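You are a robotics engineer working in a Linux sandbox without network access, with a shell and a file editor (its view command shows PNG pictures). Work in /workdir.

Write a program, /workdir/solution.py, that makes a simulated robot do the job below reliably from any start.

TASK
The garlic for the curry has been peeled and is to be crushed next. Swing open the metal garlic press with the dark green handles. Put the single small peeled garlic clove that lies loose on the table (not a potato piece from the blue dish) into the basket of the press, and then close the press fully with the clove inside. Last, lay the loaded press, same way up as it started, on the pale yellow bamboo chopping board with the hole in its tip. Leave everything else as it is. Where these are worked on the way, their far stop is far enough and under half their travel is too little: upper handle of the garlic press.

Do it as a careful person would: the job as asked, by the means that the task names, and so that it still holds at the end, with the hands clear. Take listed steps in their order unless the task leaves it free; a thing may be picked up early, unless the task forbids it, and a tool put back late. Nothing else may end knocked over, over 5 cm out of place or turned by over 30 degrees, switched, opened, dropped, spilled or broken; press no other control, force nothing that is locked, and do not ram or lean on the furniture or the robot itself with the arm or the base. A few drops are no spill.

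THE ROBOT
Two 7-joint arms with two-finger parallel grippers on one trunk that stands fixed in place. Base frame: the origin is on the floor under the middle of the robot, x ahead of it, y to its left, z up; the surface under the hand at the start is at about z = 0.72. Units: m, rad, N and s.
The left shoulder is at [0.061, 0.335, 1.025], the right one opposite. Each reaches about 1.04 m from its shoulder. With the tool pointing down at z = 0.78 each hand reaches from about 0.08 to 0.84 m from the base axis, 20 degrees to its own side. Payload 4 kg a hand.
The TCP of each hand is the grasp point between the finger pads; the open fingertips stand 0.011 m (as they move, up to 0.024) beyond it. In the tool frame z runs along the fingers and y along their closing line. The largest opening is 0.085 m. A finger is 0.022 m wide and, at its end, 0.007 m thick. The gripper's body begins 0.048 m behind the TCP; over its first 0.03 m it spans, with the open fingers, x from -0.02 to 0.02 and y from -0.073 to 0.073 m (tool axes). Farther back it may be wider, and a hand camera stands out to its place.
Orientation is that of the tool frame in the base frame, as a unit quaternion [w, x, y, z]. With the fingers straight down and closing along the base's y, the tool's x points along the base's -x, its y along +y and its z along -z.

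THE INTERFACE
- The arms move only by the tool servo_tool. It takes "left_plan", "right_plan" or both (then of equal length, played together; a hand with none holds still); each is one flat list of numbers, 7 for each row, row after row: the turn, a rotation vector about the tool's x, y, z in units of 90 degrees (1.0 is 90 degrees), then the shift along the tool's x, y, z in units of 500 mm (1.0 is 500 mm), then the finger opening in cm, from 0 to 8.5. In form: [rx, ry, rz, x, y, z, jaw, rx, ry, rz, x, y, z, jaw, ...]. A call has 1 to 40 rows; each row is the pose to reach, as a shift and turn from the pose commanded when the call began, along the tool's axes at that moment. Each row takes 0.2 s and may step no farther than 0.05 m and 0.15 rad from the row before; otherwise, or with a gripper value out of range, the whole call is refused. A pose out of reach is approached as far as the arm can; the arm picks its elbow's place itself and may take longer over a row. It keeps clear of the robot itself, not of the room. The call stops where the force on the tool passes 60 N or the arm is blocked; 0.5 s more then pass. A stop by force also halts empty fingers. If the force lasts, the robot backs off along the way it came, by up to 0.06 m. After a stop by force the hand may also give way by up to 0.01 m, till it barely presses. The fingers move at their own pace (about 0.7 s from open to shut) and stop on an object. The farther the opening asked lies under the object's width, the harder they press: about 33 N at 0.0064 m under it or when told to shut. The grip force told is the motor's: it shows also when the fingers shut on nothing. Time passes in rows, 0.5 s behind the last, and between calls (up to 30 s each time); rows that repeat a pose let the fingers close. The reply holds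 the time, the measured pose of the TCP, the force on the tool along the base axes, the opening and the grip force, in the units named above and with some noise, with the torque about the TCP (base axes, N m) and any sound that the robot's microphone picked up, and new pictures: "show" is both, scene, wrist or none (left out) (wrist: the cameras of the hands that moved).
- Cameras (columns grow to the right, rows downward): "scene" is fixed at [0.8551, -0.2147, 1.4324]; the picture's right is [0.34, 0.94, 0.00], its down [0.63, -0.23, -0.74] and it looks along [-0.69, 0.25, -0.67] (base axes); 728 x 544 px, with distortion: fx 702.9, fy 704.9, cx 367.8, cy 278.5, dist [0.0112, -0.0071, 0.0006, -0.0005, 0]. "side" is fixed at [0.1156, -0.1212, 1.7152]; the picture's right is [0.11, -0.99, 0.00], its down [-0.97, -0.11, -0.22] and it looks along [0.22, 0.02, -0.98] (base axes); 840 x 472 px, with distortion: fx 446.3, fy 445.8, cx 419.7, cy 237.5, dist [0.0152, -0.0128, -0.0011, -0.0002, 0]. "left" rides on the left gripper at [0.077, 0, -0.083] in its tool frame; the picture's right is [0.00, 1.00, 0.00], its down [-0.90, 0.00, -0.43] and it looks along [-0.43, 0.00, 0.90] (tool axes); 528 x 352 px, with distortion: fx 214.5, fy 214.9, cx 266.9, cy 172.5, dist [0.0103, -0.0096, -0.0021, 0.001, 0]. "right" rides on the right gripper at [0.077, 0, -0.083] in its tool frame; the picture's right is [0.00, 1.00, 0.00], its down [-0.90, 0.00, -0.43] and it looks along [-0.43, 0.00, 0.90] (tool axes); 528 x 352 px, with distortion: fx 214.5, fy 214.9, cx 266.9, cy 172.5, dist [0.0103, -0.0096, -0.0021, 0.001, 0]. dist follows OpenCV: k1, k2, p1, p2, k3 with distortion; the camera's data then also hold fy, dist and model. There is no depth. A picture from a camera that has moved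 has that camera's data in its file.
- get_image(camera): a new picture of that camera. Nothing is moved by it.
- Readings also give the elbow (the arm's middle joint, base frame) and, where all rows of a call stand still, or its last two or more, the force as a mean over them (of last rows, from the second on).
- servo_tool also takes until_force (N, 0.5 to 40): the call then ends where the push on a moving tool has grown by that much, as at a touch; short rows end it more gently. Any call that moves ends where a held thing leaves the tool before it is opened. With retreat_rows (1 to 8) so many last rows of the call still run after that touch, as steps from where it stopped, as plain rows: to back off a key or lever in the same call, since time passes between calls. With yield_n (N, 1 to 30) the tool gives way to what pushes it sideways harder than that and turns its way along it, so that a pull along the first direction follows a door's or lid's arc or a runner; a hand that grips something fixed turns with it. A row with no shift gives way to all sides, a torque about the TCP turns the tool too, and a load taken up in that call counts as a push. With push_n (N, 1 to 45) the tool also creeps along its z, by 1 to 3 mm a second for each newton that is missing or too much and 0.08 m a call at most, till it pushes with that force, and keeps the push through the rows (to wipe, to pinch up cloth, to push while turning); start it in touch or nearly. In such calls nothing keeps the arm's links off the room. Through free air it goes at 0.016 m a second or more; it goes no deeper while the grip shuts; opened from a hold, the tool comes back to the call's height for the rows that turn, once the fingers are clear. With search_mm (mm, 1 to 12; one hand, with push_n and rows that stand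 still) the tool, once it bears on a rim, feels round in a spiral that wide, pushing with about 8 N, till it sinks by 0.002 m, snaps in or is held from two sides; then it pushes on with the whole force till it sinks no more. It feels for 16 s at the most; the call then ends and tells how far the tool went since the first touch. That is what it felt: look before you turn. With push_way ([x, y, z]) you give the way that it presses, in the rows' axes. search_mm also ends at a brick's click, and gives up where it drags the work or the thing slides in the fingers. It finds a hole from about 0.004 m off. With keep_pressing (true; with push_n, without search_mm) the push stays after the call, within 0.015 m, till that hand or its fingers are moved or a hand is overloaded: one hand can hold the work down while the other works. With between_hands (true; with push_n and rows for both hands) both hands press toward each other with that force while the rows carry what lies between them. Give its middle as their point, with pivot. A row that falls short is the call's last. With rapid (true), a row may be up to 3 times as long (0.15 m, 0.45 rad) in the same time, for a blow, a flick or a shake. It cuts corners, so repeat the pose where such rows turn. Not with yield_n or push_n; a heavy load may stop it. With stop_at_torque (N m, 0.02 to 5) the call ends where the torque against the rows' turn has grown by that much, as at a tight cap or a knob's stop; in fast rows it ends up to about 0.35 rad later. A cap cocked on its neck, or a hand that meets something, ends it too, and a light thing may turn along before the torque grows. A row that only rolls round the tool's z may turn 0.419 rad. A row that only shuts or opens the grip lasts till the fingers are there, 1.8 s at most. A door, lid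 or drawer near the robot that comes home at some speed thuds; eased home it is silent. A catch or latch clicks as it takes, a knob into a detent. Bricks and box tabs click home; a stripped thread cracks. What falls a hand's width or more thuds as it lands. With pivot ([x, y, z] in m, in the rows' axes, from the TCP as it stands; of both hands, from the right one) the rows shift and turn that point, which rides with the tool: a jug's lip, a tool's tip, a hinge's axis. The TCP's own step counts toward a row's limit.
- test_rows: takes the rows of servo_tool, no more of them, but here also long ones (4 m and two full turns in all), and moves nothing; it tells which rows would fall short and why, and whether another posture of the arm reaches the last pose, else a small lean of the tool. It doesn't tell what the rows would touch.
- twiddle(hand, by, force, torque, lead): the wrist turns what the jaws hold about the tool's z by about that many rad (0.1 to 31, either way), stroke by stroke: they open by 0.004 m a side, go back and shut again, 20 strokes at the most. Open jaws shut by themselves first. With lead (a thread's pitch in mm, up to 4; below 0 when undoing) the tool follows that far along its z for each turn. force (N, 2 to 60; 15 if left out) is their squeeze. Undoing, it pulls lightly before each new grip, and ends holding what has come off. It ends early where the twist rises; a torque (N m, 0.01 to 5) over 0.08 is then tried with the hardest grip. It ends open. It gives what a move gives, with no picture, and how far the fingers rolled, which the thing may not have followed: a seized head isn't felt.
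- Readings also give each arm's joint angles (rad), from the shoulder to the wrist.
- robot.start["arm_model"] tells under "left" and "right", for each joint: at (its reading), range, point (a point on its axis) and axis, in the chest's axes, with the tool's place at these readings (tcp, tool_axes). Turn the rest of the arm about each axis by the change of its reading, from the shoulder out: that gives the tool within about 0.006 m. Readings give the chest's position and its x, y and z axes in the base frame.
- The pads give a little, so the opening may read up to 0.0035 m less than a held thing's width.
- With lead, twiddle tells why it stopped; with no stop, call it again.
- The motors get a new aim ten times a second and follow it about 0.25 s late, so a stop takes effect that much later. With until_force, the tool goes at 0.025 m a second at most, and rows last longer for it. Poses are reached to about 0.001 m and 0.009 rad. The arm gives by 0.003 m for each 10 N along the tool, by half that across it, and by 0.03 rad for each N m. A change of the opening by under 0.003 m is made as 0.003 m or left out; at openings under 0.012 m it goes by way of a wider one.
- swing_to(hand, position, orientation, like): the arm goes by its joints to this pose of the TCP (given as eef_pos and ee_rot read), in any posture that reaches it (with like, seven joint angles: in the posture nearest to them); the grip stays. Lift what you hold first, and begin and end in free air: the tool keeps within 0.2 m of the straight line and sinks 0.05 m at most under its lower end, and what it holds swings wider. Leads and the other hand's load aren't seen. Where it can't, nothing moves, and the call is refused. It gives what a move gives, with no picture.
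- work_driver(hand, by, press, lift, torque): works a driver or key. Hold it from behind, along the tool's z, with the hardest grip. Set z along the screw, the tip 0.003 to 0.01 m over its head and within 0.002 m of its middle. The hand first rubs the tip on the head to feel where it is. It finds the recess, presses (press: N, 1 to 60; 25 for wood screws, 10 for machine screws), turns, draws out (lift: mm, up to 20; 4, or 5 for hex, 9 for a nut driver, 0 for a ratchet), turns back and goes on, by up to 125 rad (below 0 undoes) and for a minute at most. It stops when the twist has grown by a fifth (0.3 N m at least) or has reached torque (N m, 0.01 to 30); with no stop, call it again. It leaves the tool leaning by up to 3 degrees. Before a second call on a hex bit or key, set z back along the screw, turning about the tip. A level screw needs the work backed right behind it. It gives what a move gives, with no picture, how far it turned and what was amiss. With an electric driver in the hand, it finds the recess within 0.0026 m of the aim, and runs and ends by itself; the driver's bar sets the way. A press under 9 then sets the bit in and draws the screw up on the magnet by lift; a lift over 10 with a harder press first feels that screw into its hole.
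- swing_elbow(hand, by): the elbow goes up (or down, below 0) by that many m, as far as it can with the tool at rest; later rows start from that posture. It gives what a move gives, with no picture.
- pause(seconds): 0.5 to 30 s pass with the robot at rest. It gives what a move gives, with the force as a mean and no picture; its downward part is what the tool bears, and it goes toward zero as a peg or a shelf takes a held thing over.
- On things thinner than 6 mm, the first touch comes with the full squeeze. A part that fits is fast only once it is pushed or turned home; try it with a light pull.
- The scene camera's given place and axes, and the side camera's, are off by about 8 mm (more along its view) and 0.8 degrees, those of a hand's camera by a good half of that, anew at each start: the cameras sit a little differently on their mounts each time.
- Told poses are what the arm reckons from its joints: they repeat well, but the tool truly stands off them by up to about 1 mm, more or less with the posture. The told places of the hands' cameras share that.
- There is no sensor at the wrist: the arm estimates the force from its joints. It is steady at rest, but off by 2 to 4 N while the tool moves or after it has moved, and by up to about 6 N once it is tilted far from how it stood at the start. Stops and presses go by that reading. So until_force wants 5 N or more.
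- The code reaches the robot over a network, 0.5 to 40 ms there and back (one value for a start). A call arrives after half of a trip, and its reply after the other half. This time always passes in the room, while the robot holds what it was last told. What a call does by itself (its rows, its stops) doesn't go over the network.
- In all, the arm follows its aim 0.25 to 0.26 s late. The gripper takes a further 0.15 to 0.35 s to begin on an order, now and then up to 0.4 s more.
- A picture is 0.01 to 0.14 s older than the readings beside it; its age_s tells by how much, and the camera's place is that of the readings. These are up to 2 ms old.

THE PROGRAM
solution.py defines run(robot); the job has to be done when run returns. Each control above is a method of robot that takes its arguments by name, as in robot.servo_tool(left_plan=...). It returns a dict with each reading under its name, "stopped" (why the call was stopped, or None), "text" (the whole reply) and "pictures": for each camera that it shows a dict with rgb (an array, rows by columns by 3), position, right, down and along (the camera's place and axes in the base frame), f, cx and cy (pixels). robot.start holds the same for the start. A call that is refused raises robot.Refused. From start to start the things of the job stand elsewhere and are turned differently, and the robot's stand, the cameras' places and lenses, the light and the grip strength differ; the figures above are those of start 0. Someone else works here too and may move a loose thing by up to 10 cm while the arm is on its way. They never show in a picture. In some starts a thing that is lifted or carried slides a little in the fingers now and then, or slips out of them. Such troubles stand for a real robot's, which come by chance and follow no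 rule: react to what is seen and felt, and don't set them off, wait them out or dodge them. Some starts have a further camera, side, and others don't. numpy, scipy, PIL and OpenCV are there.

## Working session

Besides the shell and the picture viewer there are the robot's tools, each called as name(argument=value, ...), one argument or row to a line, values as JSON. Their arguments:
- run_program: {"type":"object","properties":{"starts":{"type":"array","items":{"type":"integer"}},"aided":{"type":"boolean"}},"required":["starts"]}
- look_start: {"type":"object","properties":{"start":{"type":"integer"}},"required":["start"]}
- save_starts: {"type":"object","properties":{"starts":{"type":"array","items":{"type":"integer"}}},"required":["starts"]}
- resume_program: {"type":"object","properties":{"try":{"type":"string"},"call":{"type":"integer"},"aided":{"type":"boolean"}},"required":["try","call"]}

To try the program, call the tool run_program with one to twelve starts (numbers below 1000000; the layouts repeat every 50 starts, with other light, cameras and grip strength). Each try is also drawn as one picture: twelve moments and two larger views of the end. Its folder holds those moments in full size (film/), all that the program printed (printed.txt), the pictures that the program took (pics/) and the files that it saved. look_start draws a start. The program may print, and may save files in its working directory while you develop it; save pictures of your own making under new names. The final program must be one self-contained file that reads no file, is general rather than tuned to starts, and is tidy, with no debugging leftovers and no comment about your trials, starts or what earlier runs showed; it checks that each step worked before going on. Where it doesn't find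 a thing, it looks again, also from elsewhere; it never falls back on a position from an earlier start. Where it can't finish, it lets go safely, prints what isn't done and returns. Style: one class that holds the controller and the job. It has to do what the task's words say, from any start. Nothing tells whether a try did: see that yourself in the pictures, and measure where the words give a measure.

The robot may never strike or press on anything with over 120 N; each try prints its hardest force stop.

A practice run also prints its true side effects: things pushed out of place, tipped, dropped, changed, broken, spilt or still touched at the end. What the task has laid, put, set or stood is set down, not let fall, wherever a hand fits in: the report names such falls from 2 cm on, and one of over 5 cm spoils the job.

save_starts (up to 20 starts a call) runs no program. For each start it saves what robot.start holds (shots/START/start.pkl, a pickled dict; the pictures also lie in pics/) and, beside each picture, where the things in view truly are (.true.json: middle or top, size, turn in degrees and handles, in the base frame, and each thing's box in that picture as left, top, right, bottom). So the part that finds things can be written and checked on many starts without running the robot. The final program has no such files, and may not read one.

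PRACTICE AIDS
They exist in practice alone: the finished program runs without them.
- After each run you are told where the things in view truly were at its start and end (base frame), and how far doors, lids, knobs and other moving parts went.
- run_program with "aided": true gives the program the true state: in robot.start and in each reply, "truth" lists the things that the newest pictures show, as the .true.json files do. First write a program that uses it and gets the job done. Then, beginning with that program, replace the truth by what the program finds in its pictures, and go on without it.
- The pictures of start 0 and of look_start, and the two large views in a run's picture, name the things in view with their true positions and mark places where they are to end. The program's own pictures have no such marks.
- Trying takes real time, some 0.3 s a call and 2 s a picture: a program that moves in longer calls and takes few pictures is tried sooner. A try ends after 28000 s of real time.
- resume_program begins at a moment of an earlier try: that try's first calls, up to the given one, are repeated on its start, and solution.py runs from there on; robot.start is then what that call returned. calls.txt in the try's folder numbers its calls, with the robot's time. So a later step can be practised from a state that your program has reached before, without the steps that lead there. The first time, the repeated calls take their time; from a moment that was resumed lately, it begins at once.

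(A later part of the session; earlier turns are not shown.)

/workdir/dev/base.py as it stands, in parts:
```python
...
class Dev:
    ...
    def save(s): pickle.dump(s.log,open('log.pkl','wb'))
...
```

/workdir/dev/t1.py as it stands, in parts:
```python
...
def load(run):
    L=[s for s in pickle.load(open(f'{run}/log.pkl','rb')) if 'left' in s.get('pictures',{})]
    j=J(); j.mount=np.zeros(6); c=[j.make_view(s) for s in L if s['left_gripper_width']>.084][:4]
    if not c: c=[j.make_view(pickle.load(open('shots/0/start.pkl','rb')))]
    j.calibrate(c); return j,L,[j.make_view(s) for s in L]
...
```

View /workdir/runs/043_start237/film.png

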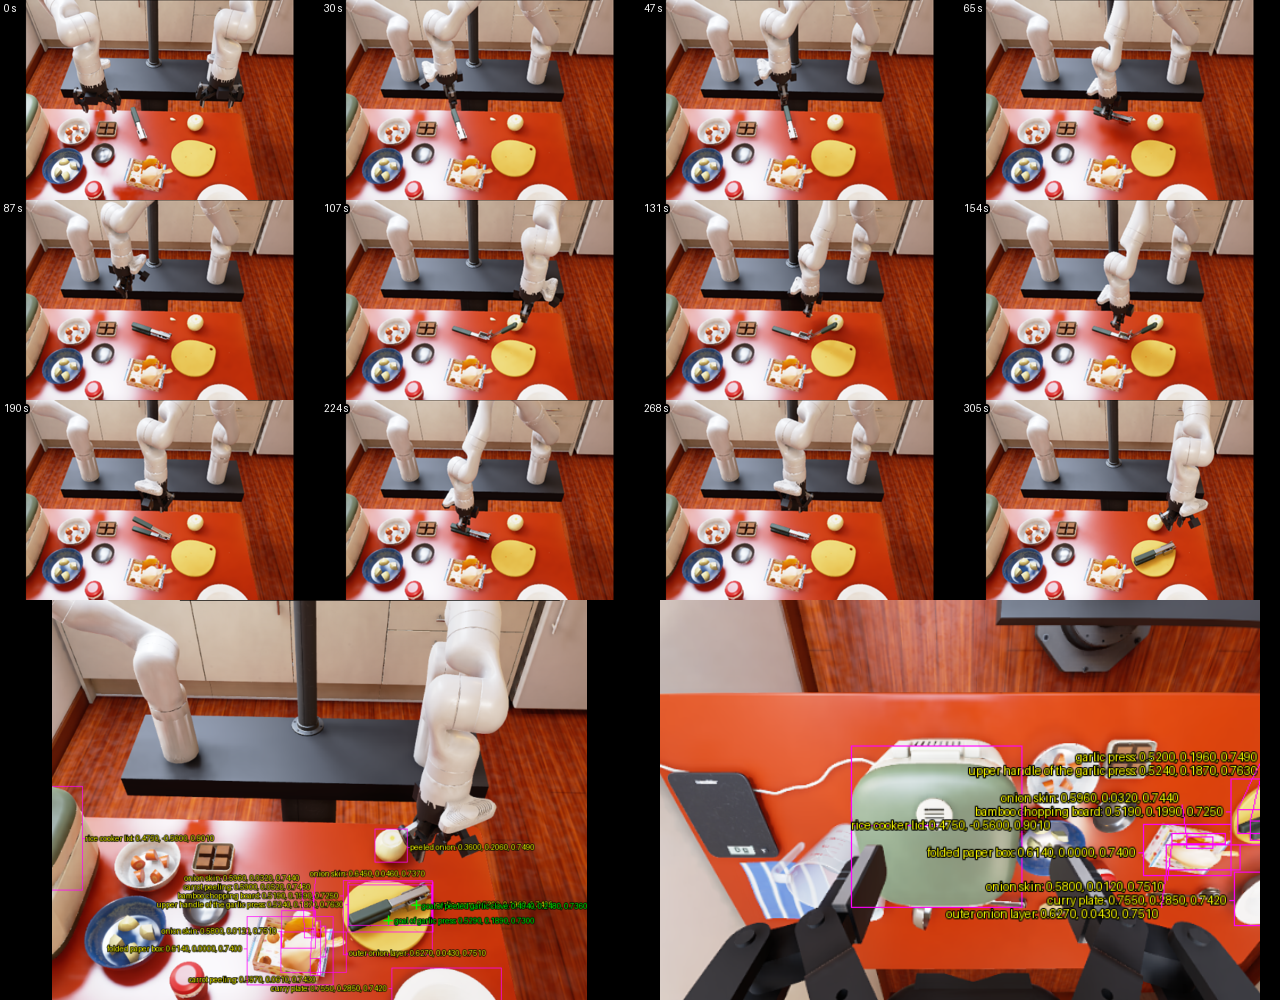

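```bash
cd /workdir && python3 - <<'E'
from PIL import Image, ImageDraw
import glob
fs=sorted(glob.glob('runs/043_start237/pics/1[3-8]*_left.png')); print([f[-12:-9] for f in fs])
want=['132','135','153','156','174','177']
ims=[Image.open(f'runs/043_start237/pics/{n}_left.png').convert('RGB') for n in want]
W=Image.new('RGB',(528*2,352*3))
for i,(n,im) in enumerate(zip(want,ims)):
    ImageDraw.Draw(im).text((5,5),n,fill='white'); W.paste(im,(528*(i%2),352*(i//2)))
W.save('/tmp/slips.png')
E
```

```text
['132', '135', '137', '147', '150', '153', '155', '159', '162', '170', '173', '176', '178', '182', '185']Traceback (most recent call last):
  File "<stdin>", line 5, in <module>
    fp = builtins.open(filename, "rb")
FileNotFoundError: [Errno 2] No such file or directory: 'runs/043_start237/pics/156_left.png'
```

View /tmp/slips.png

```text
The path /tmp/slips.png does not exist. Please provide a valid path.
```

```bash
cd /workdir && ls runs/043_start237/pics/*_left.png | wc -l; grep -c get_image runs/043_start237/calls.txt; python3 - <<'E'
from PIL import Image, ImageDraw
import glob, json
fs=sorted(glob.glob('runs/043_start237/pics/*_left.png'))
calls=[int(l.split()[0]) for l in open('runs/043_start237/calls.txt') if 'get_image' in l]
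m=dict(zip(calls[::-1],fs[::-1]))
want=[132,135,153,156,174,177]
W=Image.new('RGB',(528*2,352*3))
for i,n in enumerate(want):
    im=Image.open(m[n]).convert('RGB'); j=json.load(open(m[n][:-3]+'json')); print(n,m[n][-12:],j.get('position'))
    ImageDraw.Draw(im).text((5,5),str(n),fill='white'); W.paste(im,(528*(i%2),352*(i//2)))
W.save('/tmp/slips.png')
E
```

```text
54
53
132 159_left.png [0.3854, -0.0835, 0.8298]
135 162_left.png [0.3851, -0.0833, 0.87]
153 182_left.png [0.385, -0.0836, 0.83]
156 185_left.png [0.3856, -0.0838, 0.8703]
174 205_left.png [0.3865, -0.0847, 0.8295]
177 208_left.png [0.4051, -0.066, 0.8698]
```

View /tmp/slips.png

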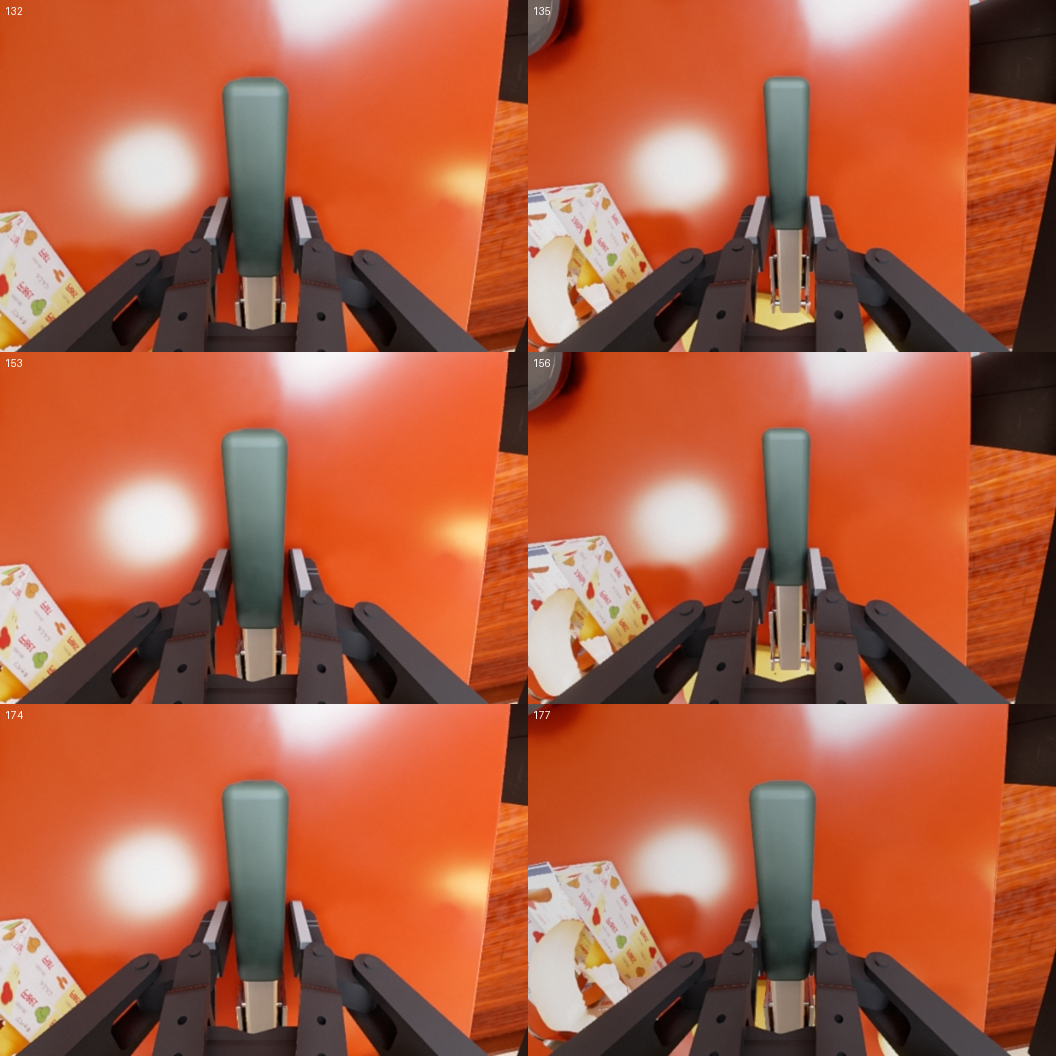

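run_program(
  starts=[40,41,42,43,44,45,46,47,48,49],
)

```text
start 40: the program ran to its end; ended at 281 s after 170 calls; force stops 0; side effects: none; picture: runs/044_start40/film.png
truly, at the start (base frame, m): upper handle of the garlic press middle [0.372, -0.145, 0.752], turned to -0.0 degrees (shut 0.0, open 125.0); peeled garlic clove middle [0.301, -0.189, 0.725], turned -33.0 degrees; basket of the garlic press top [0.44, -0.143, 0.726], turned -178.0 degrees; garlic press middle [0.382, -0.144, 0.738], turned -178.0 degrees; bamboo chopping board top [0.528, 0.139, 0.73], turned 90.0 degrees; rice cooker lid middle [0.475, -0.61, 0.901], turned to -0.0 degrees (shut 0.0, open 92.0); rice cooker COOK key middle [0.634, -0.539, 0.86], slid to -0.0 (shut 0.0, open 0.002); rice cooker OFF key middle [0.634, -0.564, 0.86], slid to -0.0 (shut 0.0, open 0.002); rice cooker WARM key middle [0.634, -0.656, 0.86], slid to -0.0 (shut 0.0, open 0.002); peeled onion middle [0.36, 0.156, 0.749], turned 130.0 degrees; rice cooker middle [0.501, -0.61, 0.796], turned 90.0 degrees; rice cooker MENU key middle [0.634, -0.681, 0.86], slid to -0.0 (shut 0.0, open 0.002); bamboo chopping board middle [0.519, 0.149, 0.725], turned 116.0 degrees; onion skin middle [0.58, -0.037, 0.751], turned 86.0 degrees; rice cooker OPEN button middle [0.673, -0.61, 0.83], slid to -0.0 (shut 0.0, open 0.004); carrot peeling middle [0.59, 0.002, 0.746], turned 94.0 degrees
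truly, at the end (base frame, m): upper handle of the garlic press middle [0.525, 0.137, 0.763], turned to -0.0 degrees (shut 0.0, open 125.0); peeled garlic clove middle [-12.531, 79.144, -99.994], turned -108.0 degrees; basket of the garlic press top [0.495, 0.198, 0.736], turned -64.0 degrees; garlic press middle [0.521, 0.146, 0.749], turned -64.0 degrees; bamboo chopping board top [0.528, 0.139, 0.73], turned 90.0 degrees; bamboo chopping board middle [0.519, 0.149, 0.725], turned 116.0 degrees; rice cooker lid middle [0.475, -0.61, 0.901], turned to -0.0 degrees (shut 0.0, open 92.0); peeled onion middle [0.36, 0.156, 0.749], turned 130.0 degrees; carrot peeling middle [0.597, 0.011, 0.743], turned 91.0 degrees; carrot peeling middle [0.59, 0.002, 0.746], turned 94.0 degrees; onion skin middle [0.596, -0.018, 0.744], turned 90.0 degrees; curry plate middle [0.755, 0.235, 0.742], turned 90.0 degrees; onion skin middle [0.58, -0.037, 0.751], turned 86.0 degrees; outer onion layer middle [0.627, -0.007, 0.751], turned 90.0 degrees; onion skin middle [0.645, -0.003, 0.737], turned 90.0 degrees; folded paper box middle [0.614, -0.05, 0.74], turned 79.0 degrees
truly, parts that move: upper handle of the garlic press turns from 0 (shut) to 125 (open) degrees: -0 at the start, -0 to 125 on the way, -0 at the end; rice cooker lid turns from 0 (shut) to 92 (open) degrees: -0 at the start, -0 to -0 on the way, -0 at the end; rice cooker COOK key slides from 0 (shut) to 2 (open) mm: -0 at the start, -0 to -0 on the way, -0 at the end; rice cooker OFF key slides from 0 (shut) to 2 (open) mm: -0 at the start, -0 to -0 on the way, -0 at the end; rice cooker WARM key slides from 0 (shut) to 2 (open) mm: -0 at the start, -0 to -0 on the way, -0 at the end; rice cooker MENU key slides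 from 0 (shut) to 2 (open) mm: -0 at the start, -0 to -0 on the way, -0 at the end; rice cooker OPEN button slides from 0 (shut) to 4 (open) mm: -0 at the start, -0 to -0 on the way, -0 at the end
While opening the press: the press is not where it was.
The loaded press lies shut on the board.

start 41: the program ran to its end; ended at 260 s after 155 calls; force stops 0; side effects: none; picture: runs/044_start41/film.png
truly, at the start (base frame, m): upper handle of the garlic press middle [0.288, -0.015, 0.752], turned to -0.0 degrees (shut 0.0, open 125.0); peeled garlic clove middle [0.267, -0.09, 0.725], turned -136.0 degrees; basket of the garlic press top [0.353, -0.034, 0.726], turned 164.0 degrees; garlic press middle [0.297, -0.017, 0.738], turned 164.0 degrees; bamboo chopping board top [0.478, 0.189, 0.73], turned 90.0 degrees; piece of potato middle [0.533, -0.295, 0.735], turned -87.0 degrees; rice cooker COOK key middle [0.584, -0.489, 0.86], slid to -0.0 (shut 0.0, open 0.002); piece of carrot middle [0.399, -0.304, 0.737], turned -25.0 degrees; blue dish middle [0.545, -0.325, 0.743], turned 90.0 degrees; piece of potato middle [0.516, -0.337, 0.734], turned -41.0 degrees; small black dish middle [0.47, -0.185, 0.73], turned 90.0 degrees; piece of carrot middle [0.403, -0.341, 0.738], turned 112.0 degrees; bamboo chopping board middle [0.468, 0.199, 0.725], turned 116.0 degrees; piece of carrot middle [0.363, -0.295, 0.738], turned 109.0 degrees; piece of potato middle [0.575, -0.311, 0.737], turned 41.0 degrees; white dish middle [0.375, -0.325, 0.74], turned 90.0 degrees
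truly, at the end (base frame, m): upper handle of the garlic press middle [0.476, 0.188, 0.763], turned to -0.0 degrees (shut 0.0, open 125.0); peeled garlic clove middle [-12.581, 79.193, -99.995], turned -104.0 degrees; basket of the garlic press top [0.444, 0.249, 0.737], turned -64.0 degrees; garlic press middle [0.47, 0.197, 0.749], turned -64.0 degrees; bamboo chopping board top [0.478, 0.189, 0.73], turned 90.0 degrees; rice cooker lid middle [0.425, -0.56, 0.901], turned to -0.0 degrees (shut 0.0, open 92.0); bamboo chopping board middle [0.468, 0.199, 0.725], turned 116.0 degrees; peeled onion middle [0.31, 0.206, 0.749], turned 130.0 degrees; carrot peeling middle [0.547, 0.061, 0.743], turned 91.0 degrees; carrot peeling middle [0.54, 0.052, 0.746], turned 94.0 degrees; onion skin middle [0.546, 0.032, 0.744], turned 90.0 degrees; curry plate middle [0.705, 0.285, 0.742], turned 90.0 degrees; onion skin middle [0.53, 0.013, 0.751], turned 86.0 degrees; outer onion layer middle [0.577, 0.043, 0.751], turned 90.0 degrees; onion skin middle [0.595, 0.046, 0.737], turned 90.0 degrees; folded paper box middle [0.564, 0.0, 0.74], turned 79.0 degrees
truly, parts that move: upper handle of the garlic press turns from 0 (shut) to 125 (open) degrees: -0 at the start, -0 to 125 on the way, -0 at the end; rice cooker COOK key slides from 0 (shut) to 2 (open) mm: -0 at the start, -0 to -0 on the way, -0 at the end; rice cooker lid turns from 0 (shut) to 92 (open) degrees: -0 at the start, -0 to -0 on the way, -0 at the end; rice cooker OFF key slides from 0 (shut) to 2 (open) mm: -0 at the start, -0 to -0 on the way, -0 at the end; rice cooker WARM key slides from 0 (shut) to 2 (open) mm: -0 at the start, -0 to -0 on the way, -0 at the end
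While opening the press: the press is not where it was.
The loaded press lies shut on the board.

start 42: the program ran to its end; ended at 283 s after 168 calls; force stops 0; side effects: none; picture: runs/044_start42/film.png
truly, at the start (base frame, m): upper handle of the garlic press middle [0.386, -0.124, 0.752], turned to -0.0 degrees (shut 0.0, open 125.0); peeled garlic clove middle [0.371, 0.068, 0.725], turned 11.0 degrees; basket of the garlic press top [0.32, -0.109, 0.726], turned -13.0 degrees; garlic press middle [0.377, -0.122, 0.738], turned -13.0 degrees; bamboo chopping board top [0.528, 0.139, 0.73], turned 90.0 degrees; peeled onion middle [0.36, 0.156, 0.749], turned 130.0 degrees; bamboo chopping board middle [0.519, 0.149, 0.725], turned 116.0 degrees; small black dish middle [0.52, -0.235, 0.73], turned 90.0 degrees; block of curry roux middle [0.412, -0.221, 0.733], turned 90.0 degrees; block of curry roux middle [0.412, -0.259, 0.733], turned 90.0 degrees; carrot peeling middle [0.59, 0.002, 0.746], turned 94.0 degrees; onion skin middle [0.58, -0.037, 0.751], turned 86.0 degrees; carrot peeling middle [0.597, 0.011, 0.743], turned 91.0 degrees; block of curry roux middle [0.379, -0.221, 0.733], turned 90.0 degrees; block of curry roux middle [0.379, -0.259, 0.733], turned 90.0 degrees; roux tray middle [0.395, -0.24, 0.73], turned 90.0 degrees
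truly, at the end (base frame, m): upper handle of the garlic press middle [0.525, 0.136, 0.763], turned to -0.0 degrees (shut 0.0, open 125.0); peeled garlic clove middle [-12.53, 79.146, -99.995], turned 42.0 degrees; basket of the garlic press top [0.495, 0.197, 0.736], turned -64.0 degrees; garlic press middle [0.521, 0.145, 0.749], turned -64.0 degrees; bamboo chopping board top [0.528, 0.139, 0.73], turned 90.0 degrees; bamboo chopping board middle [0.518, 0.149, 0.725], turned 116.0 degrees; rice cooker lid middle [0.475, -0.61, 0.901], turned to -0.0 degrees (shut 0.0, open 92.0); peeled onion middle [0.36, 0.156, 0.749], turned 130.0 degrees; carrot peeling middle [0.597, 0.011, 0.743], turned 91.0 degrees; carrot peeling middle [0.59, 0.002, 0.746], turned 94.0 degrees; onion skin middle [0.596, -0.018, 0.744], turned 90.0 degrees; curry plate middle [0.755, 0.235, 0.742], turned 90.0 degrees; onion skin middle [0.58, -0.037, 0.751], turned 86.0 degrees; outer onion layer middle [0.627, -0.007, 0.751], turned 90.0 degrees; onion skin middle [0.645, -0.003, 0.737], turned 90.0 degrees; folded paper box middle [0.614, -0.05, 0.74], turned 79.0 degrees
truly, parts that move: upper handle of the garlic press turns from 0 (shut) to 125 (open) degrees: -0 at the start, -0 to 125 on the way, -0 at the end; rice cooker lid turns from 0 (shut) to 92 (open) degrees: -0 at the start, -0 to -0 on the way, -0 at the end; rice cooker COOK key slides from 0 (shut) to 2 (open) mm: -0 at the start, -0 to -0 on the way, -0 at the end; rice cooker OFF key slides from 0 (shut) to 2 (open) mm: -0 at the start, -0 to -0 on the way, -0 at the end
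While laying the press on the board: the load has slipped.
The loaded press lies shut on the board.

start 43: the program ran to its end; ended at 248 s after 147 calls; force stops 0; side effects: none; picture: runs/044_start43/film.png
truly, at the start (base frame, m): upper handle of the garlic press middle [0.31, 0.069, 0.752], turned to -0.0 degrees (shut 0.0, open 125.0); peeled garlic clove middle [0.406, -0.018, 0.725], turned -15.0 degrees; basket of the garlic press top [0.344, 0.01, 0.726], turned 120.0 degrees; garlic press middle [0.315, 0.06, 0.738], turned 120.0 degrees; bamboo chopping board top [0.529, 0.239, 0.73], turned 90.0 degrees; bamboo chopping board middle [0.519, 0.249, 0.725], turned 116.0 degrees; block of curry roux middle [0.411, -0.121, 0.733], turned 90.0 degrees; block of curry roux middle [0.411, -0.159, 0.733], turned 90.0 degrees; block of curry roux middle [0.378, -0.121, 0.733], turned 90.0 degrees; block of curry roux middle [0.378, -0.159, 0.733], turned 90.0 degrees; roux tray middle [0.395, -0.14, 0.73], turned 90.0 degrees; small black dish middle [0.52, -0.135, 0.73], turned 90.0 degrees; peeled onion middle [0.36, 0.256, 0.749], turned 130.0 degrees; piece of carrot middle [0.413, -0.246, 0.738], turned 109.0 degrees; piece of carrot middle [0.449, -0.254, 0.737], turned -25.0 degrees; carrot peeling middle [0.597, 0.111, 0.743], turned 91.0 degrees
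truly, at the end (base frame, m): upper handle of the garlic press middle [0.526, 0.236, 0.763], turned to -0.0 degrees (shut 0.0, open 125.0); peeled garlic clove middle [-12.499, 79.252, -99.995], turned 65.0 degrees; basket of the garlic press top [0.496, 0.297, 0.736], turned -64.0 degrees; garlic press middle [0.521, 0.245, 0.749], turned -64.0 degrees; bamboo chopping board top [0.529, 0.239, 0.73], turned 90.0 degrees; bamboo chopping board middle [0.519, 0.249, 0.725], turned 116.0 degrees; rice cooker lid middle [0.475, -0.51, 0.901], turned to -0.0 degrees (shut 0.0, open 92.0); peeled onion middle [0.36, 0.256, 0.749], turned 130.0 degrees; carrot peeling middle [0.597, 0.111, 0.743], turned 91.0 degrees; carrot peeling middle [0.59, 0.102, 0.746], turned 94.0 degrees; onion skin middle [0.596, 0.082, 0.744], turned 90.0 degrees; curry plate middle [0.755, 0.335, 0.742], turned 90.0 degrees; onion skin middle [0.58, 0.062, 0.751], turned 86.0 degrees; outer onion layer middle [0.627, 0.093, 0.751], turned 90.0 degrees; onion skin middle [0.645, 0.096, 0.737], turned 90.0 degrees; folded paper box middle [0.614, 0.05, 0.74], turned 79.0 degrees
truly, parts that move: upper handle of the garlic press turns from 0 (shut) to 125 (open) degrees: -0 at the start, -0 to 125 on the way, -0 at the end; rice cooker lid turns from 0 (shut) to 92 (open) degrees: -0 at the start, -0 to -0 on the way, -0 at the end
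The loaded press lies shut on the board.

start 44: the program ran to its end; ended at 238 s after 139 calls; force stops 0; side effects: none; picture: runs/044_start44/film.png
truly, at the start (base frame, m): upper handle of the garlic press middle [0.303, -0.07, 0.752], turned to -0.0 degrees (shut 0.0, open 125.0); peeled garlic clove middle [0.332, -0.125, 0.725], turned -40.0 degrees; basket of the garlic press top [0.371, -0.062, 0.726], turned -173.0 degrees; garlic press middle [0.313, -0.069, 0.738], turned -173.0 degrees; bamboo chopping board top [0.478, 0.139, 0.73], turned 90.0 degrees; small black dish middle [0.47, -0.235, 0.73], turned 90.0 degrees; piece of potato middle [0.533, -0.345, 0.735], turned -87.0 degrees; dial middle [0.64, -0.235, 0.768], turned to 0.0 degrees (shut 0.0, open 355.0); piece of carrot middle [0.399, -0.354, 0.737], turned -25.0 degrees; block of curry roux middle [0.362, -0.259, 0.733], turned 90.0 degrees; blue dish middle [0.545, -0.375, 0.743], turned 90.0 degrees; piece of carrot middle [0.363, -0.345, 0.738], turned 109.0 degrees; block of curry roux middle [0.362, -0.221, 0.733], turned 90.0 degrees; piece of potato middle [0.516, -0.387, 0.734], turned -41.0 degrees; piece of carrot middle [0.403, -0.391, 0.738], turned 112.0 degrees; rice cooker COOK key middle [0.584, -0.539, 0.86], slid to -0.0 (shut 0.0, open 0.002)
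truly, at the end (base frame, m): upper handle of the garlic press middle [0.475, 0.136, 0.763], turned to -0.0 degrees (shut 0.0, open 125.0); peeled garlic clove middle [-12.581, 79.145, -99.994], turned -111.0 degrees; basket of the garlic press top [0.444, 0.197, 0.737], turned -64.0 degrees; garlic press middle [0.47, 0.145, 0.749], turned -64.0 degrees; bamboo chopping board top [0.478, 0.139, 0.73], turned 90.0 degrees; bamboo chopping board middle [0.469, 0.149, 0.725], turned 116.0 degrees; rice cooker lid middle [0.425, -0.61, 0.901], turned to -0.0 degrees (shut 0.0, open 92.0); peeled onion middle [0.31, 0.156, 0.749], turned 130.0 degrees; carrot peeling middle [0.547, 0.011, 0.743], turned 91.0 degrees; carrot peeling middle [0.54, 0.002, 0.746], turned 94.0 degrees; onion skin middle [0.546, -0.018, 0.744], turned 90.0 degrees; curry plate middle [0.705, 0.235, 0.742], turned 90.0 degrees; onion skin middle [0.53, -0.037, 0.751], turned 86.0 degrees; outer onion layer middle [0.577, -0.007, 0.751], turned 90.0 degrees; onion skin middle [0.595, -0.004, 0.737], turned 90.0 degrees; folded paper box middle [0.564, -0.05, 0.74], turned 79.0 degrees
truly, parts that move: upper handle of the garlic press turns from 0 (shut) to 125 (open) degrees: -0 at the start, -0 to 125 on the way, -0 at the end; dial turns from 0 (shut) to 355 (open) degrees: 0 at the start, 0 to 0 on the way, 0 at the end; rice cooker COOK key slides from 0 (shut) to 2 (open) mm: -0 at the start, -0 to -0 on the way, -0 at the end; rice cooker lid turns from 0 (shut) to 92 (open) degrees: -0 at the start, -0 to -0 on the way, -0 at the end; rice cooker OFF key slides from 0 (shut) to 2 (open) mm: -0 at the start, -0 to -0 on the way, -0 at the end; rice cooker WARM key slides from 0 (shut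) to 2 (open) mm: -0 at the start, -0 to -0 on the way, -0 at the end; rice cooker MENU key slides from 0 (shut) to 2 (open) mm: -0 at the start, -0 to -0 on the way, -0 at the end
The loaded press lies shut on the board.

start 45: the program ran to its end; ended at 268 s after 163 calls; force stops 0; side effects: none; picture: runs/044_start45/film.png
truly, at the start (base frame, m): upper handle of the garlic press middle [0.429, -0.112, 0.752], turned to -0.0 degrees (shut 0.0, open 125.0); peeled garlic clove middle [0.433, -0.015, 0.725], turned 124.0 degrees; basket of the garlic press top [0.368, -0.081, 0.726], turned -27.0 degrees; garlic press middle [0.42, -0.107, 0.738], turned -27.0 degrees; bamboo chopping board top [0.578, 0.139, 0.73], turned 90.0 degrees; peeled onion middle [0.41, 0.157, 0.749], turned 130.0 degrees; bamboo chopping board middle [0.569, 0.149, 0.725], turned 116.0 degrees; rice cooker lid middle [0.525, -0.61, 0.901], turned to -0.0 degrees (shut 0.0, open 92.0); piece of carrot middle [0.463, -0.345, 0.738], turned 109.0 degrees; piece of carrot middle [0.443, -0.378, 0.736], turned 90.0 degrees; piece of carrot middle [0.499, -0.354, 0.737], turned -25.0 degrees; block of curry roux middle [0.429, -0.259, 0.733], turned 90.0 degrees; white dish middle [0.475, -0.375, 0.74], turned 90.0 degrees; block of curry roux middle [0.462, -0.259, 0.733], turned 90.0 degrees; carrot peeling middle [0.64, 0.002, 0.746], turned 94.0 degrees; onion skin middle [0.63, -0.037, 0.751], turned 86.0 degrees
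truly, at the end (base frame, m): upper handle of the garlic press middle [0.575, 0.136, 0.763], turned to -0.0 degrees (shut 0.0, open 125.0); peeled garlic clove middle [-12.48, 79.147, -99.995], turned 66.0 degrees; basket of the garlic press top [0.545, 0.197, 0.736], turned -64.0 degrees; garlic press middle [0.571, 0.145, 0.749], turned -64.0 degrees; bamboo chopping board top [0.578, 0.139, 0.73], turned 90.0 degrees; bamboo chopping board middle [0.569, 0.149, 0.725], turned 116.0 degrees; peeled onion middle [0.41, 0.157, 0.749], turned 130.0 degrees; carrot peeling middle [0.647, 0.011, 0.743], turned 91.0 degrees; carrot peeling middle [0.64, 0.002, 0.746], turned 94.0 degrees; rice cooker lid middle [0.525, -0.61, 0.901], turned to -0.0 degrees (shut 0.0, open 92.0); onion skin middle [0.646, -0.018, 0.744], turned 90.0 degrees; curry plate middle [0.805, 0.235, 0.742], turned 90.0 degrees; onion skin middle [0.63, -0.037, 0.751], turned 86.0 degrees; outer onion layer middle [0.677, -0.007, 0.751], turned 90.0 degrees; onion skin middle [0.695, -0.003, 0.737], turned 90.0 degrees; folded paper box middle [0.664, -0.05, 0.74], turned 79.0 degrees
truly, parts that move: upper handle of the garlic press turns from 0 (shut) to 125 (open) degrees: -0 at the start, -0 to 125 on the way, -0 at the end; rice cooker lid turns from 0 (shut) to 92 (open) degrees: -0 at the start, -0 to -0 on the way, -0 at the end
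While laying the press on the board: the load has slipped.
The loaded press lies shut on the board.

start 46: the program ran to its end; ended at 337 s after 212 calls; force stops 0; side effects: none; picture: runs/044_start46/film.png
truly, at the start (base frame, m): upper handle of the garlic press middle [0.417, 0.045, 0.752], turned to -0.0 degrees (shut 0.0, open 125.0); peeled garlic clove middle [0.437, -0.024, 0.725], turned -111.0 degrees; basket of the garlic press top [0.349, 0.042, 0.726], turned 2.0 degrees; garlic press middle [0.407, 0.044, 0.738], turned 2.0 degrees; bamboo chopping board top [0.579, 0.239, 0.73], turned 90.0 degrees; peeled onion middle [0.41, 0.256, 0.749], turned 130.0 degrees; bamboo chopping board middle [0.569, 0.249, 0.725], turned 116.0 degrees; block of curry roux middle [0.461, -0.121, 0.733], turned 90.0 degrees; block of curry roux middle [0.428, -0.121, 0.733], turned 90.0 degrees; block of curry roux middle [0.461, -0.159, 0.733], turned 90.0 degrees; block of curry roux middle [0.428, -0.159, 0.733], turned 90.0 degrees; roux tray middle [0.445, -0.14, 0.73], turned 90.0 degrees; small black dish middle [0.57, -0.135, 0.73], turned 90.0 degrees; piece of carrot middle [0.463, -0.246, 0.738], turned 109.0 degrees; carrot peeling middle [0.64, 0.102, 0.746], turned 94.0 degrees; carrot peeling middle [0.647, 0.111, 0.743], turned 91.0 degrees
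truly, at the end (base frame, m): upper handle of the garlic press middle [0.576, 0.238, 0.763], turned to -0.0 degrees (shut 0.0, open 125.0); peeled garlic clove middle [-12.45, 79.248, -99.995], turned -107.0 degrees; basket of the garlic press top [0.545, 0.299, 0.736], turned -63.0 degrees; garlic press middle [0.571, 0.247, 0.749], turned -63.0 degrees; bamboo chopping board top [0.579, 0.239, 0.73], turned 90.0 degrees; bamboo chopping board middle [0.569, 0.249, 0.725], turned 116.0 degrees; peeled onion middle [0.41, 0.256, 0.749], turned 130.0 degrees; rice cooker lid middle [0.525, -0.51, 0.901], turned to -0.0 degrees (shut 0.0, open 92.0); carrot peeling middle [0.647, 0.111, 0.743], turned 91.0 degrees; carrot peeling middle [0.64, 0.102, 0.746], turned 94.0 degrees; onion skin middle [0.646, 0.082, 0.744], turned 90.0 degrees; curry plate middle [0.805, 0.335, 0.742], turned 90.0 degrees; onion skin middle [0.63, 0.062, 0.751], turned 86.0 degrees; outer onion layer middle [0.677, 0.093, 0.751], turned 90.0 degrees; onion skin middle [0.695, 0.096, 0.737], turned 90.0 degrees; folded paper box middle [0.664, 0.05, 0.74], turned 79.0 degrees
truly, parts that move: upper handle of the garlic press turns from 0 (shut) to 125 (open) degrees: -0 at the start, -0 to 125 on the way, -0 at the end; rice cooker lid turns from 0 (shut) to 92 (open) degrees: -0 at the start, -0 to -0 on the way, -0 at the end
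While opening the press: the load has slipped.
While opening the press: the press is not where it was.
While laying the press on the board: the load has slipped.
While laying the press on the board: the load has slipped.
The loaded press lies shut on the board.

start 47: the program ran to its end; ended at 235 s after 138 calls; force stops 0; side effects: none; picture: runs/044_start47/film.png
truly, at the start (base frame, m): upper handle of the garlic press middle [0.41, -0.058, 0.752], turned to -0.0 degrees (shut 0.0, open 125.0); peeled garlic clove middle [0.238, 0.123, 0.725], turned 111.0 degrees; basket of the garlic press top [0.41, 0.01, 0.726], turned -90.0 degrees; garlic press middle [0.41, -0.048, 0.738], turned -90.0 degrees; bamboo chopping board top [0.479, 0.239, 0.73], turned 90.0 degrees; rice cooker COOK key middle [0.584, -0.439, 0.86], slid to -0.0 (shut 0.0, open 0.002); piece of potato middle [0.533, -0.245, 0.735], turned -87.0 degrees; dial middle [0.64, -0.135, 0.768], turned to 0.0 degrees (shut 0.0, open 355.0); blue dish middle [0.545, -0.275, 0.743], turned 90.0 degrees; piece of potato middle [0.516, -0.288, 0.734], turned -41.0 degrees; rice cooker OFF key middle [0.584, -0.464, 0.86], slid to -0.0 (shut 0.0, open 0.002); piece of potato middle [0.575, -0.261, 0.737], turned 41.0 degrees; small black dish middle [0.47, -0.135, 0.73], turned 90.0 degrees; piece of carrot middle [0.399, -0.254, 0.737], turned -25.0 degrees; piece of potato middle [0.558, -0.307, 0.736], turned -125.0 degrees; piece of carrot middle [0.402, -0.292, 0.738], turned 112.0 degrees
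truly, at the end (base frame, m): upper handle of the garlic press middle [0.474, 0.236, 0.763], turned to -0.0 degrees (shut 0.0, open 125.0); peeled garlic clove middle [-12.55, 79.252, -99.995], turned 77.0 degrees; basket of the garlic press top [0.445, 0.298, 0.736], turned -64.0 degrees; garlic press middle [0.47, 0.245, 0.749], turned -64.0 degrees; bamboo chopping board top [0.479, 0.239, 0.73], turned 90.0 degrees; rice cooker lid middle [0.425, -0.51, 0.901], turned to -0.0 degrees (shut 0.0, open 92.0); bamboo chopping board middle [0.469, 0.249, 0.725], turned 116.0 degrees; peeled onion middle [0.31, 0.256, 0.749], turned 130.0 degrees; carrot peeling middle [0.547, 0.111, 0.743], turned 91.0 degrees; carrot peeling middle [0.54, 0.102, 0.746], turned 94.0 degrees; onion skin middle [0.546, 0.082, 0.744], turned 90.0 degrees; curry plate middle [0.705, 0.335, 0.742], turned 90.0 degrees; onion skin middle [0.53, 0.062, 0.751], turned 86.0 degrees; outer onion layer middle [0.577, 0.093, 0.751], turned 90.0 degrees; onion skin middle [0.595, 0.096, 0.737], turned 90.0 degrees; folded paper box middle [0.564, 0.05, 0.74], turned 79.0 degrees
truly, parts that move: upper handle of the garlic press turns from 0 (shut) to 125 (open) degrees: -0 at the start, -0 to 125 on the way, -0 at the end; rice cooker COOK key slides from 0 (shut) to 2 (open) mm: -0 at the start, -0 to -0 on the way, -0 at the end; dial turns from 0 (shut) to 355 (open) degrees: 0 at the start, 0 to 0 on the way, 0 at the end; rice cooker OFF key slides from 0 (shut) to 2 (open) mm: -0 at the start, -0 to -0 on the way, -0 at the end; rice cooker lid turns from 0 (shut) to 92 (open) degrees: -0 at the start, -0 to -0 on the way, -0 at the end; rice cooker WARM key slides from 0 (shut) to 2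 (open) mm: -0 at the start, -0 to -0 on the way, -0 at the end; rice cooker MENU key slides from 0 (shut) to 2 (open) mm: -0 at the start, -0 to -0 on the way, -0 at the end
The loaded press lies shut on the board.

start 48: the program ran to its end; ended at 274 s after 166 calls; force stops 0; side effects: none; picture: runs/044_start48/film.png
truly, at the start (base frame, m): upper handle of the garlic press middle [0.332, -0.064, 0.752], turned to -0.0 degrees (shut 0.0, open 125.0); peeled garlic clove middle [0.297, -0.143, 0.725], turned 165.0 degrees; basket of the garlic press top [0.396, -0.088, 0.726], turned 160.0 degrees; garlic press middle [0.342, -0.068, 0.738], turned 160.0 degrees; bamboo chopping board top [0.478, 0.139, 0.73], turned 90.0 degrees; bamboo chopping board middle [0.469, 0.149, 0.725], turned 116.0 degrees; peeled onion middle [0.31, 0.156, 0.749], turned 130.0 degrees; carrot peeling middle [0.54, 0.002, 0.746], turned 94.0 degrees; carrot peeling middle [0.547, 0.011, 0.743], turned 91.0 degrees; onion skin middle [0.53, -0.037, 0.751], turned 86.0 degrees; onion skin middle [0.546, -0.018, 0.744], turned 90.0 degrees; outer onion layer middle [0.577, -0.007, 0.751], turned 90.0 degrees; onion skin middle [0.595, -0.004, 0.737], turned 90.0 degrees; rice cooker COOK key middle [0.584, -0.539, 0.86], slid to -0.0 (shut 0.0, open 0.002); rice cooker lid middle [0.425, -0.61, 0.901], turned to -0.0 degrees (shut 0.0, open 92.0); folded paper box middle [0.564, -0.05, 0.74], turned 79.0 degrees
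truly, at the end (base frame, m): upper handle of the garlic press middle [0.477, 0.162, 0.762], turned to -0.0 degrees (shut 0.0, open 125.0); peeled garlic clove middle [-12.581, 79.144, -99.994], turned -83.0 degrees; basket of the garlic press top [0.443, 0.221, 0.737], turned -59.0 degrees; garlic press middle [0.472, 0.171, 0.749], turned -59.0 degrees; bamboo chopping board top [0.482, 0.163, 0.73], turned 94.0 degrees; bamboo chopping board middle [0.472, 0.173, 0.725], turned 120.0 degrees; rice cooker lid middle [0.425, -0.61, 0.901], turned to -0.0 degrees (shut 0.0, open 92.0); peeled onion middle [0.31, 0.156, 0.749], turned 130.0 degrees; carrot peeling middle [0.547, 0.011, 0.743], turned 91.0 degrees; carrot peeling middle [0.54, 0.002, 0.746], turned 94.0 degrees; curry plate middle [0.705, 0.235, 0.742], turned 90.0 degrees; onion skin middle [0.546, -0.018, 0.744], turned 90.0 degrees; onion skin middle [0.595, -0.004, 0.737], turned 90.0 degrees; onion skin middle [0.53, -0.037, 0.751], turned 86.0 degrees; outer onion layer middle [0.577, -0.007, 0.751], turned 90.0 degrees; rice cooker COOK key middle [0.584, -0.539, 0.86], slid to -0.0 (shut 0.0, open 0.002)
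truly, parts that move: upper handle of the garlic press turns from 0 (shut) to 125 (open) degrees: -0 at the start, -0 to 125 on the way, -0 at the end; rice cooker COOK key slides from 0 (shut) to 2 (open) mm: -0 at the start, -0 to -0 on the way, -0 at the end; rice cooker lid turns from 0 (shut) to 92 (open) degrees: -0 at the start, -0 to -0 on the way, -0 at the end; rice cooker OFF key slides from 0 (shut) to 2 (open) mm: -0 at the start, -0 to -0 on the way, -0 at the end; rice cooker WARM key slides from 0 (shut) to 2 (open) mm: -0 at the start, -0 to -0 on the way, -0 at the end
While laying the press on the board: the load has slipped.
The loaded press lies shut on the board.

start 49: the program ran to its end; ended at 244 s after 143 calls; force stops 0; side effects: none; picture: runs/044_start49/film.png
truly, at the start (base frame, m): upper handle of the garlic press middle [0.427, -0.051, 0.752], turned to -0.0 degrees (shut 0.0, open 125.0); peeled garlic clove middle [0.293, 0.018, 0.725], turned -171.0 degrees; basket of the garlic press top [0.495, -0.06, 0.726], turned 173.0 degrees; garlic press middle [0.437, -0.053, 0.738], turned 173.0 degrees; bamboo chopping board top [0.529, 0.189, 0.73], turned 90.0 degrees; peeled onion middle [0.36, 0.206, 0.749], turned 130.0 degrees; block of curry roux middle [0.411, -0.171, 0.733], turned 90.0 degrees; block of curry roux middle [0.411, -0.209, 0.733], turned 90.0 degrees; block of curry roux middle [0.378, -0.171, 0.733], turned 90.0 degrees; block of curry roux middle [0.378, -0.209, 0.733], turned 90.0 degrees; roux tray middle [0.395, -0.19, 0.73], turned 90.0 degrees; piece of carrot middle [0.413, -0.296, 0.738], turned 109.0 degrees; piece of carrot middle [0.449, -0.304, 0.737], turned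 -25.0 degrees; bamboo chopping board middle [0.519, 0.199, 0.725], turned 116.0 degrees; small black dish middle [0.52, -0.185, 0.73], turned 90.0 degrees; white dish middle [0.425, -0.325, 0.74], turned 90.0 degrees
truly, at the end (base frame, m): upper handle of the garlic press middle [0.525, 0.186, 0.763], turned to -0.0 degrees (shut 0.0, open 125.0); peeled garlic clove middle [-12.5, 79.199, -99.994], turned -107.0 degrees; basket of the garlic press top [0.495, 0.247, 0.736], turned -64.0 degrees; garlic press middle [0.521, 0.195, 0.749], turned -64.0 degrees; bamboo chopping board top [0.529, 0.189, 0.73], turned 90.0 degrees; bamboo chopping board middle [0.519, 0.199, 0.725], turned 116.0 degrees; rice cooker lid middle [0.475, -0.56, 0.901], turned to -0.0 degrees (shut 0.0, open 92.0); peeled onion middle [0.36, 0.206, 0.749], turned 130.0 degrees; carrot peeling middle [0.597, 0.061, 0.743], turned 91.0 degrees; carrot peeling middle [0.59, 0.052, 0.746], turned 94.0 degrees; onion skin middle [0.596, 0.032, 0.744], turned 90.0 degrees; curry plate middle [0.755, 0.285, 0.742], turned 90.0 degrees; onion skin middle [0.58, 0.012, 0.751], turned 86.0 degrees; outer onion layer middle [0.627, 0.043, 0.751], turned 90.0 degrees; onion skin middle [0.645, 0.046, 0.737], turned 90.0 degrees; folded paper box middle [0.614, 0.0, 0.74], turned 79.0 degrees
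truly, parts that move: upper handle of the garlic press turns from 0 (shut) to 125 (open) degrees: -0 at the start, -0 to 125 on the way, -0 at the end; rice cooker lid turns from 0 (shut) to 92 (open) degrees: -0 at the start, -0 to -0 on the way, -0 at the end; rice cooker OFF key slides from 0 (shut) to 2 (open) mm: -0 at the start, -0 to -0 on the way, -0 at the end; rice cooker COOK key slides from 0 (shut) to 2 (open) mm: -0 at the start, -0 to -0 on the way, -0 at the end
The loaded press lies shut on the board.
```

```bash
cd /workdir && cat > dev/boardtrack.py <<'E'
import sys,glob,json
import numpy as np
from PIL import Image
run=sys.argv[1]
fs=sorted(glob.glob(run+'/pics/*_left.png'))
calls=[(int(l.split()[0]),l.split()[1]) for l in open(run+'/calls.txt') if 'get_image' in l]
for (c,t),f in zip(calls,fs[1:]):
    j=json.load(open(f[:-3]+'json')); print(c,t,f[-12:-9],np.round(j['position'],3).tolist(),end=' | ')
E
python3 dev/boardtrack.py runs/044_start48; echo; ls runs/044_start48/film; cat runs/044_start48/pics/005_left.json
```

```text
4 5.5 005 [0.254, 0.162, 1.082] | 7 8.9 008 [0.254, -0.089, 1.083] | 10 18.3 012 [0.547, -0.072, 1.083] | 13 21.6 015 [0.547, 0.187, 1.083] | 16 31.5 019 [0.342, -0.182, 1.052] | 19 38.1 023 [0.256, -0.033, 0.952] | 21 39.5 025 [0.254, -0.034, 0.883] | 24 43.0 029 [0.253, -0.033, 0.83] | 27 46.0 032 [0.254, -0.033, 0.87] | 29 47.7 034 [0.25, -0.058, 0.87] | 31 49.5 037 [0.271, -0.072, 0.87] | 33 51.0 039 [0.304, -0.072, 0.87] | 40 64.7 048 [0.442, 0.028, 1.052] | 43 73.0 052 [0.3, -0.086, 0.9] | 46 76.3 056 [0.309, -0.057, 0.875] | 54 95.6 066 [0.443, 0.033, 1.053] | 57 103.0 070 [0.32, -0.011, 0.913] | 61 111.0 075 [0.229, -0.113, 0.952] | 63 112.3 077 [0.23, -0.105, 0.879] | 74 128.0 090 [0.319, -0.019, 0.868] | 82 141.8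 100 [0.444, 0.033, 1.053] | 85 149.2 104 [0.32, -0.012, 0.912] | 89 162.5 109 [0.41, 0.334, 0.825] | 92 165.8 112 [0.402, 0.296, 0.815] | 101 187.8 123 [0.443, 0.034, 1.052] | 104 193.9 126 [0.297, -0.1, 1.014] | 106 195.1 128 [0.298, -0.1, 0.966] | 114 209.1 138 [0.444, 0.036, 1.053] | 117 213.8 141 [0.518, 0.077, 1.053] | 120 217.4 144 [0.307, -0.071, 0.953] | 122 218.8 146 [0.307, -0.073, 0.882] | 125 222.3 150 [0.307, -0.073, 0.831] | 128 225.4 153 [0.336, -0.078, 0.871] | 130 227.1 155 [0.394, -0.076, 0.871] | 132 228.9 157 [0.454, -0.012, 0.871] | 139 239.9 165 [0.543, 0.134, 1.053] | 142 245.2 169 [0.523, 0.101, 1.053] | 145 248.5 172 [0.457, -0.018, 0.953] | 147 250.0 174 [0.454, -0.019, 0.883] | 150 253.5 177 [0.455, -0.02, 0.831] | 153 256.4 180 [0.454, -0.02, 0.87] | 155 257.9 182 [0.482, 0.026, 0.872] | 157 259.5 185 [0.52, 0.089, 0.87] | 158 259.5 186 [0.52, 0.089, 0.87] | 165 272.7 193 [0.546, 0.257, 1.052] | 
00_0s.png
01_30s.png
02_43s.png
03_64s.png
04_85s.png
05_109s.png
06_123s.png
07_149s.png
08_187s.png
09_220s.png
10_245s.png
11_274s.png
{"position": [0.2538, 0.1617, 1.0822], "right": [0.0017, 1.0, -0.0003], "down": [0.9005, -0.0014, 0.4348], "along": [0.4348, -0.0011, -0.9005], "f": 214.5, "cx": 266.9, "cy": 172.5, "fy": 214.9, "dist": [0.0103, -0.0096, -0.0021, 0.001, 0], "model": "radial", "age_s": 0.042}
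```

View /workdir/runs/044_start48/film.png

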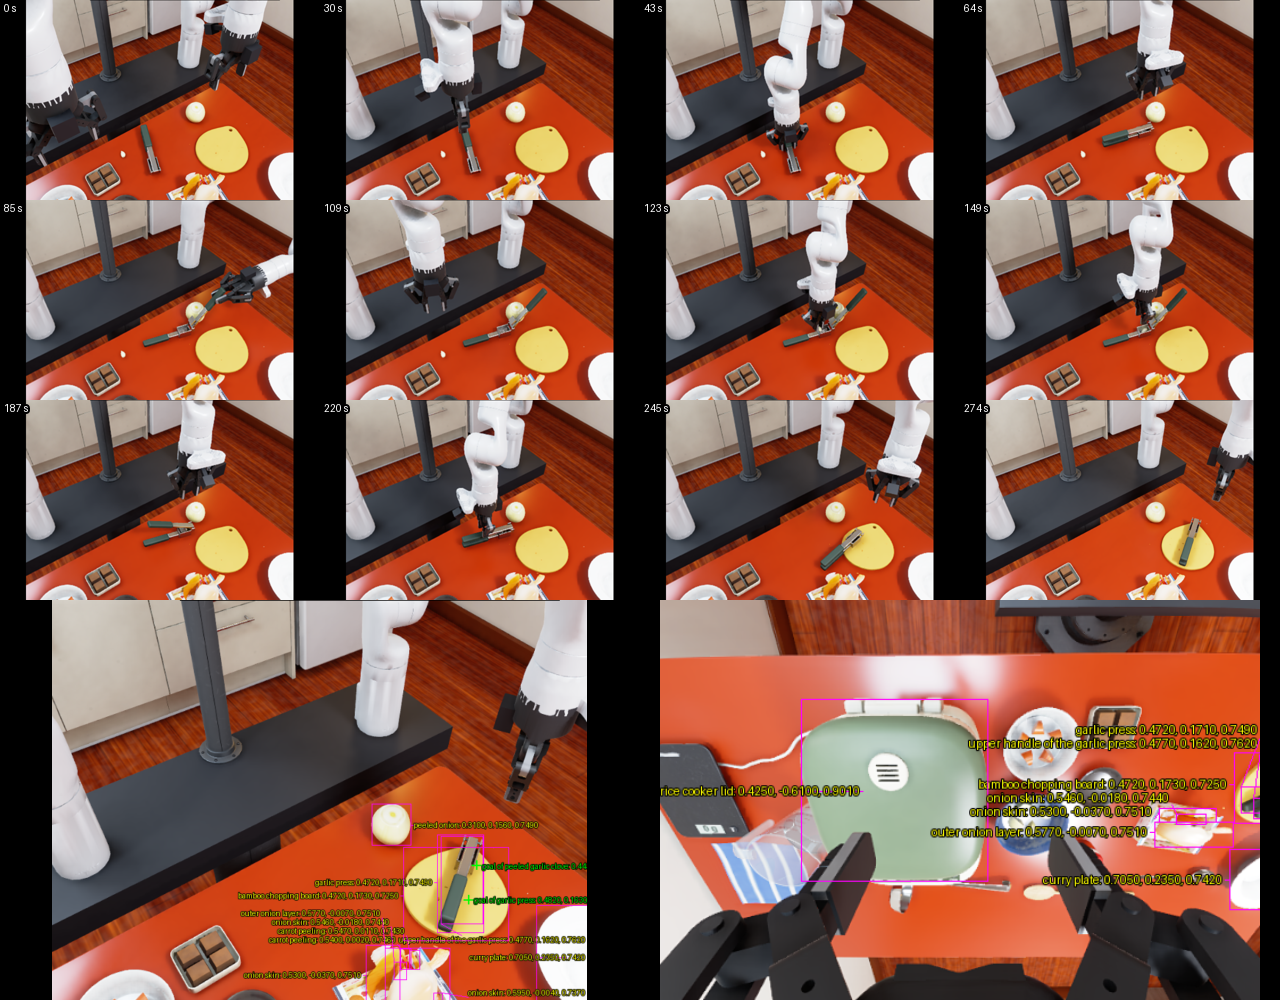

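```bash
cd /workdir && cat > dev/sheet.py <<'E'
import sys
from PIL import Image, ImageDraw
run=sys.argv[1]; want=sys.argv[2:]
W=Image.new('RGB',(528*2,352*((len(want)+1)//2)))
for i,n in enumerate(want):
    im=Image.open(f'{run}/pics/{int(n):03d}_left.png').convert('RGB')
    ImageDraw.Draw(im).text((5,5),str(n),fill='white'); W.paste(im,(528*(i%2),352*(i//2)))
W.save('/tmp/sheet.png')
E
python3 dev/sheet.py runs/044_start48 153 155 157 165 174 177; sed -n 126,142p runs/044_start48/calls.txt
```

```text
126 223.5 s servo_tool
127 225.4 s servo_tool
128 225.4 s get_image
129 227.1 s servo_tool
130 227.1 s get_image
131 228.8 s servo_tool
132 228.9 s get_image
133 230.0 s servo_tool
134 231.1 s servo_tool
135 232.4 s servo_tool
136 234.1 s servo_tool
137 239.0 s swing_to
138 239.9 s servo_tool
139 239.9 s get_image
140 244.3 s swing_to
141 245.2 s servo_tool
142 245.2 s get_image
```

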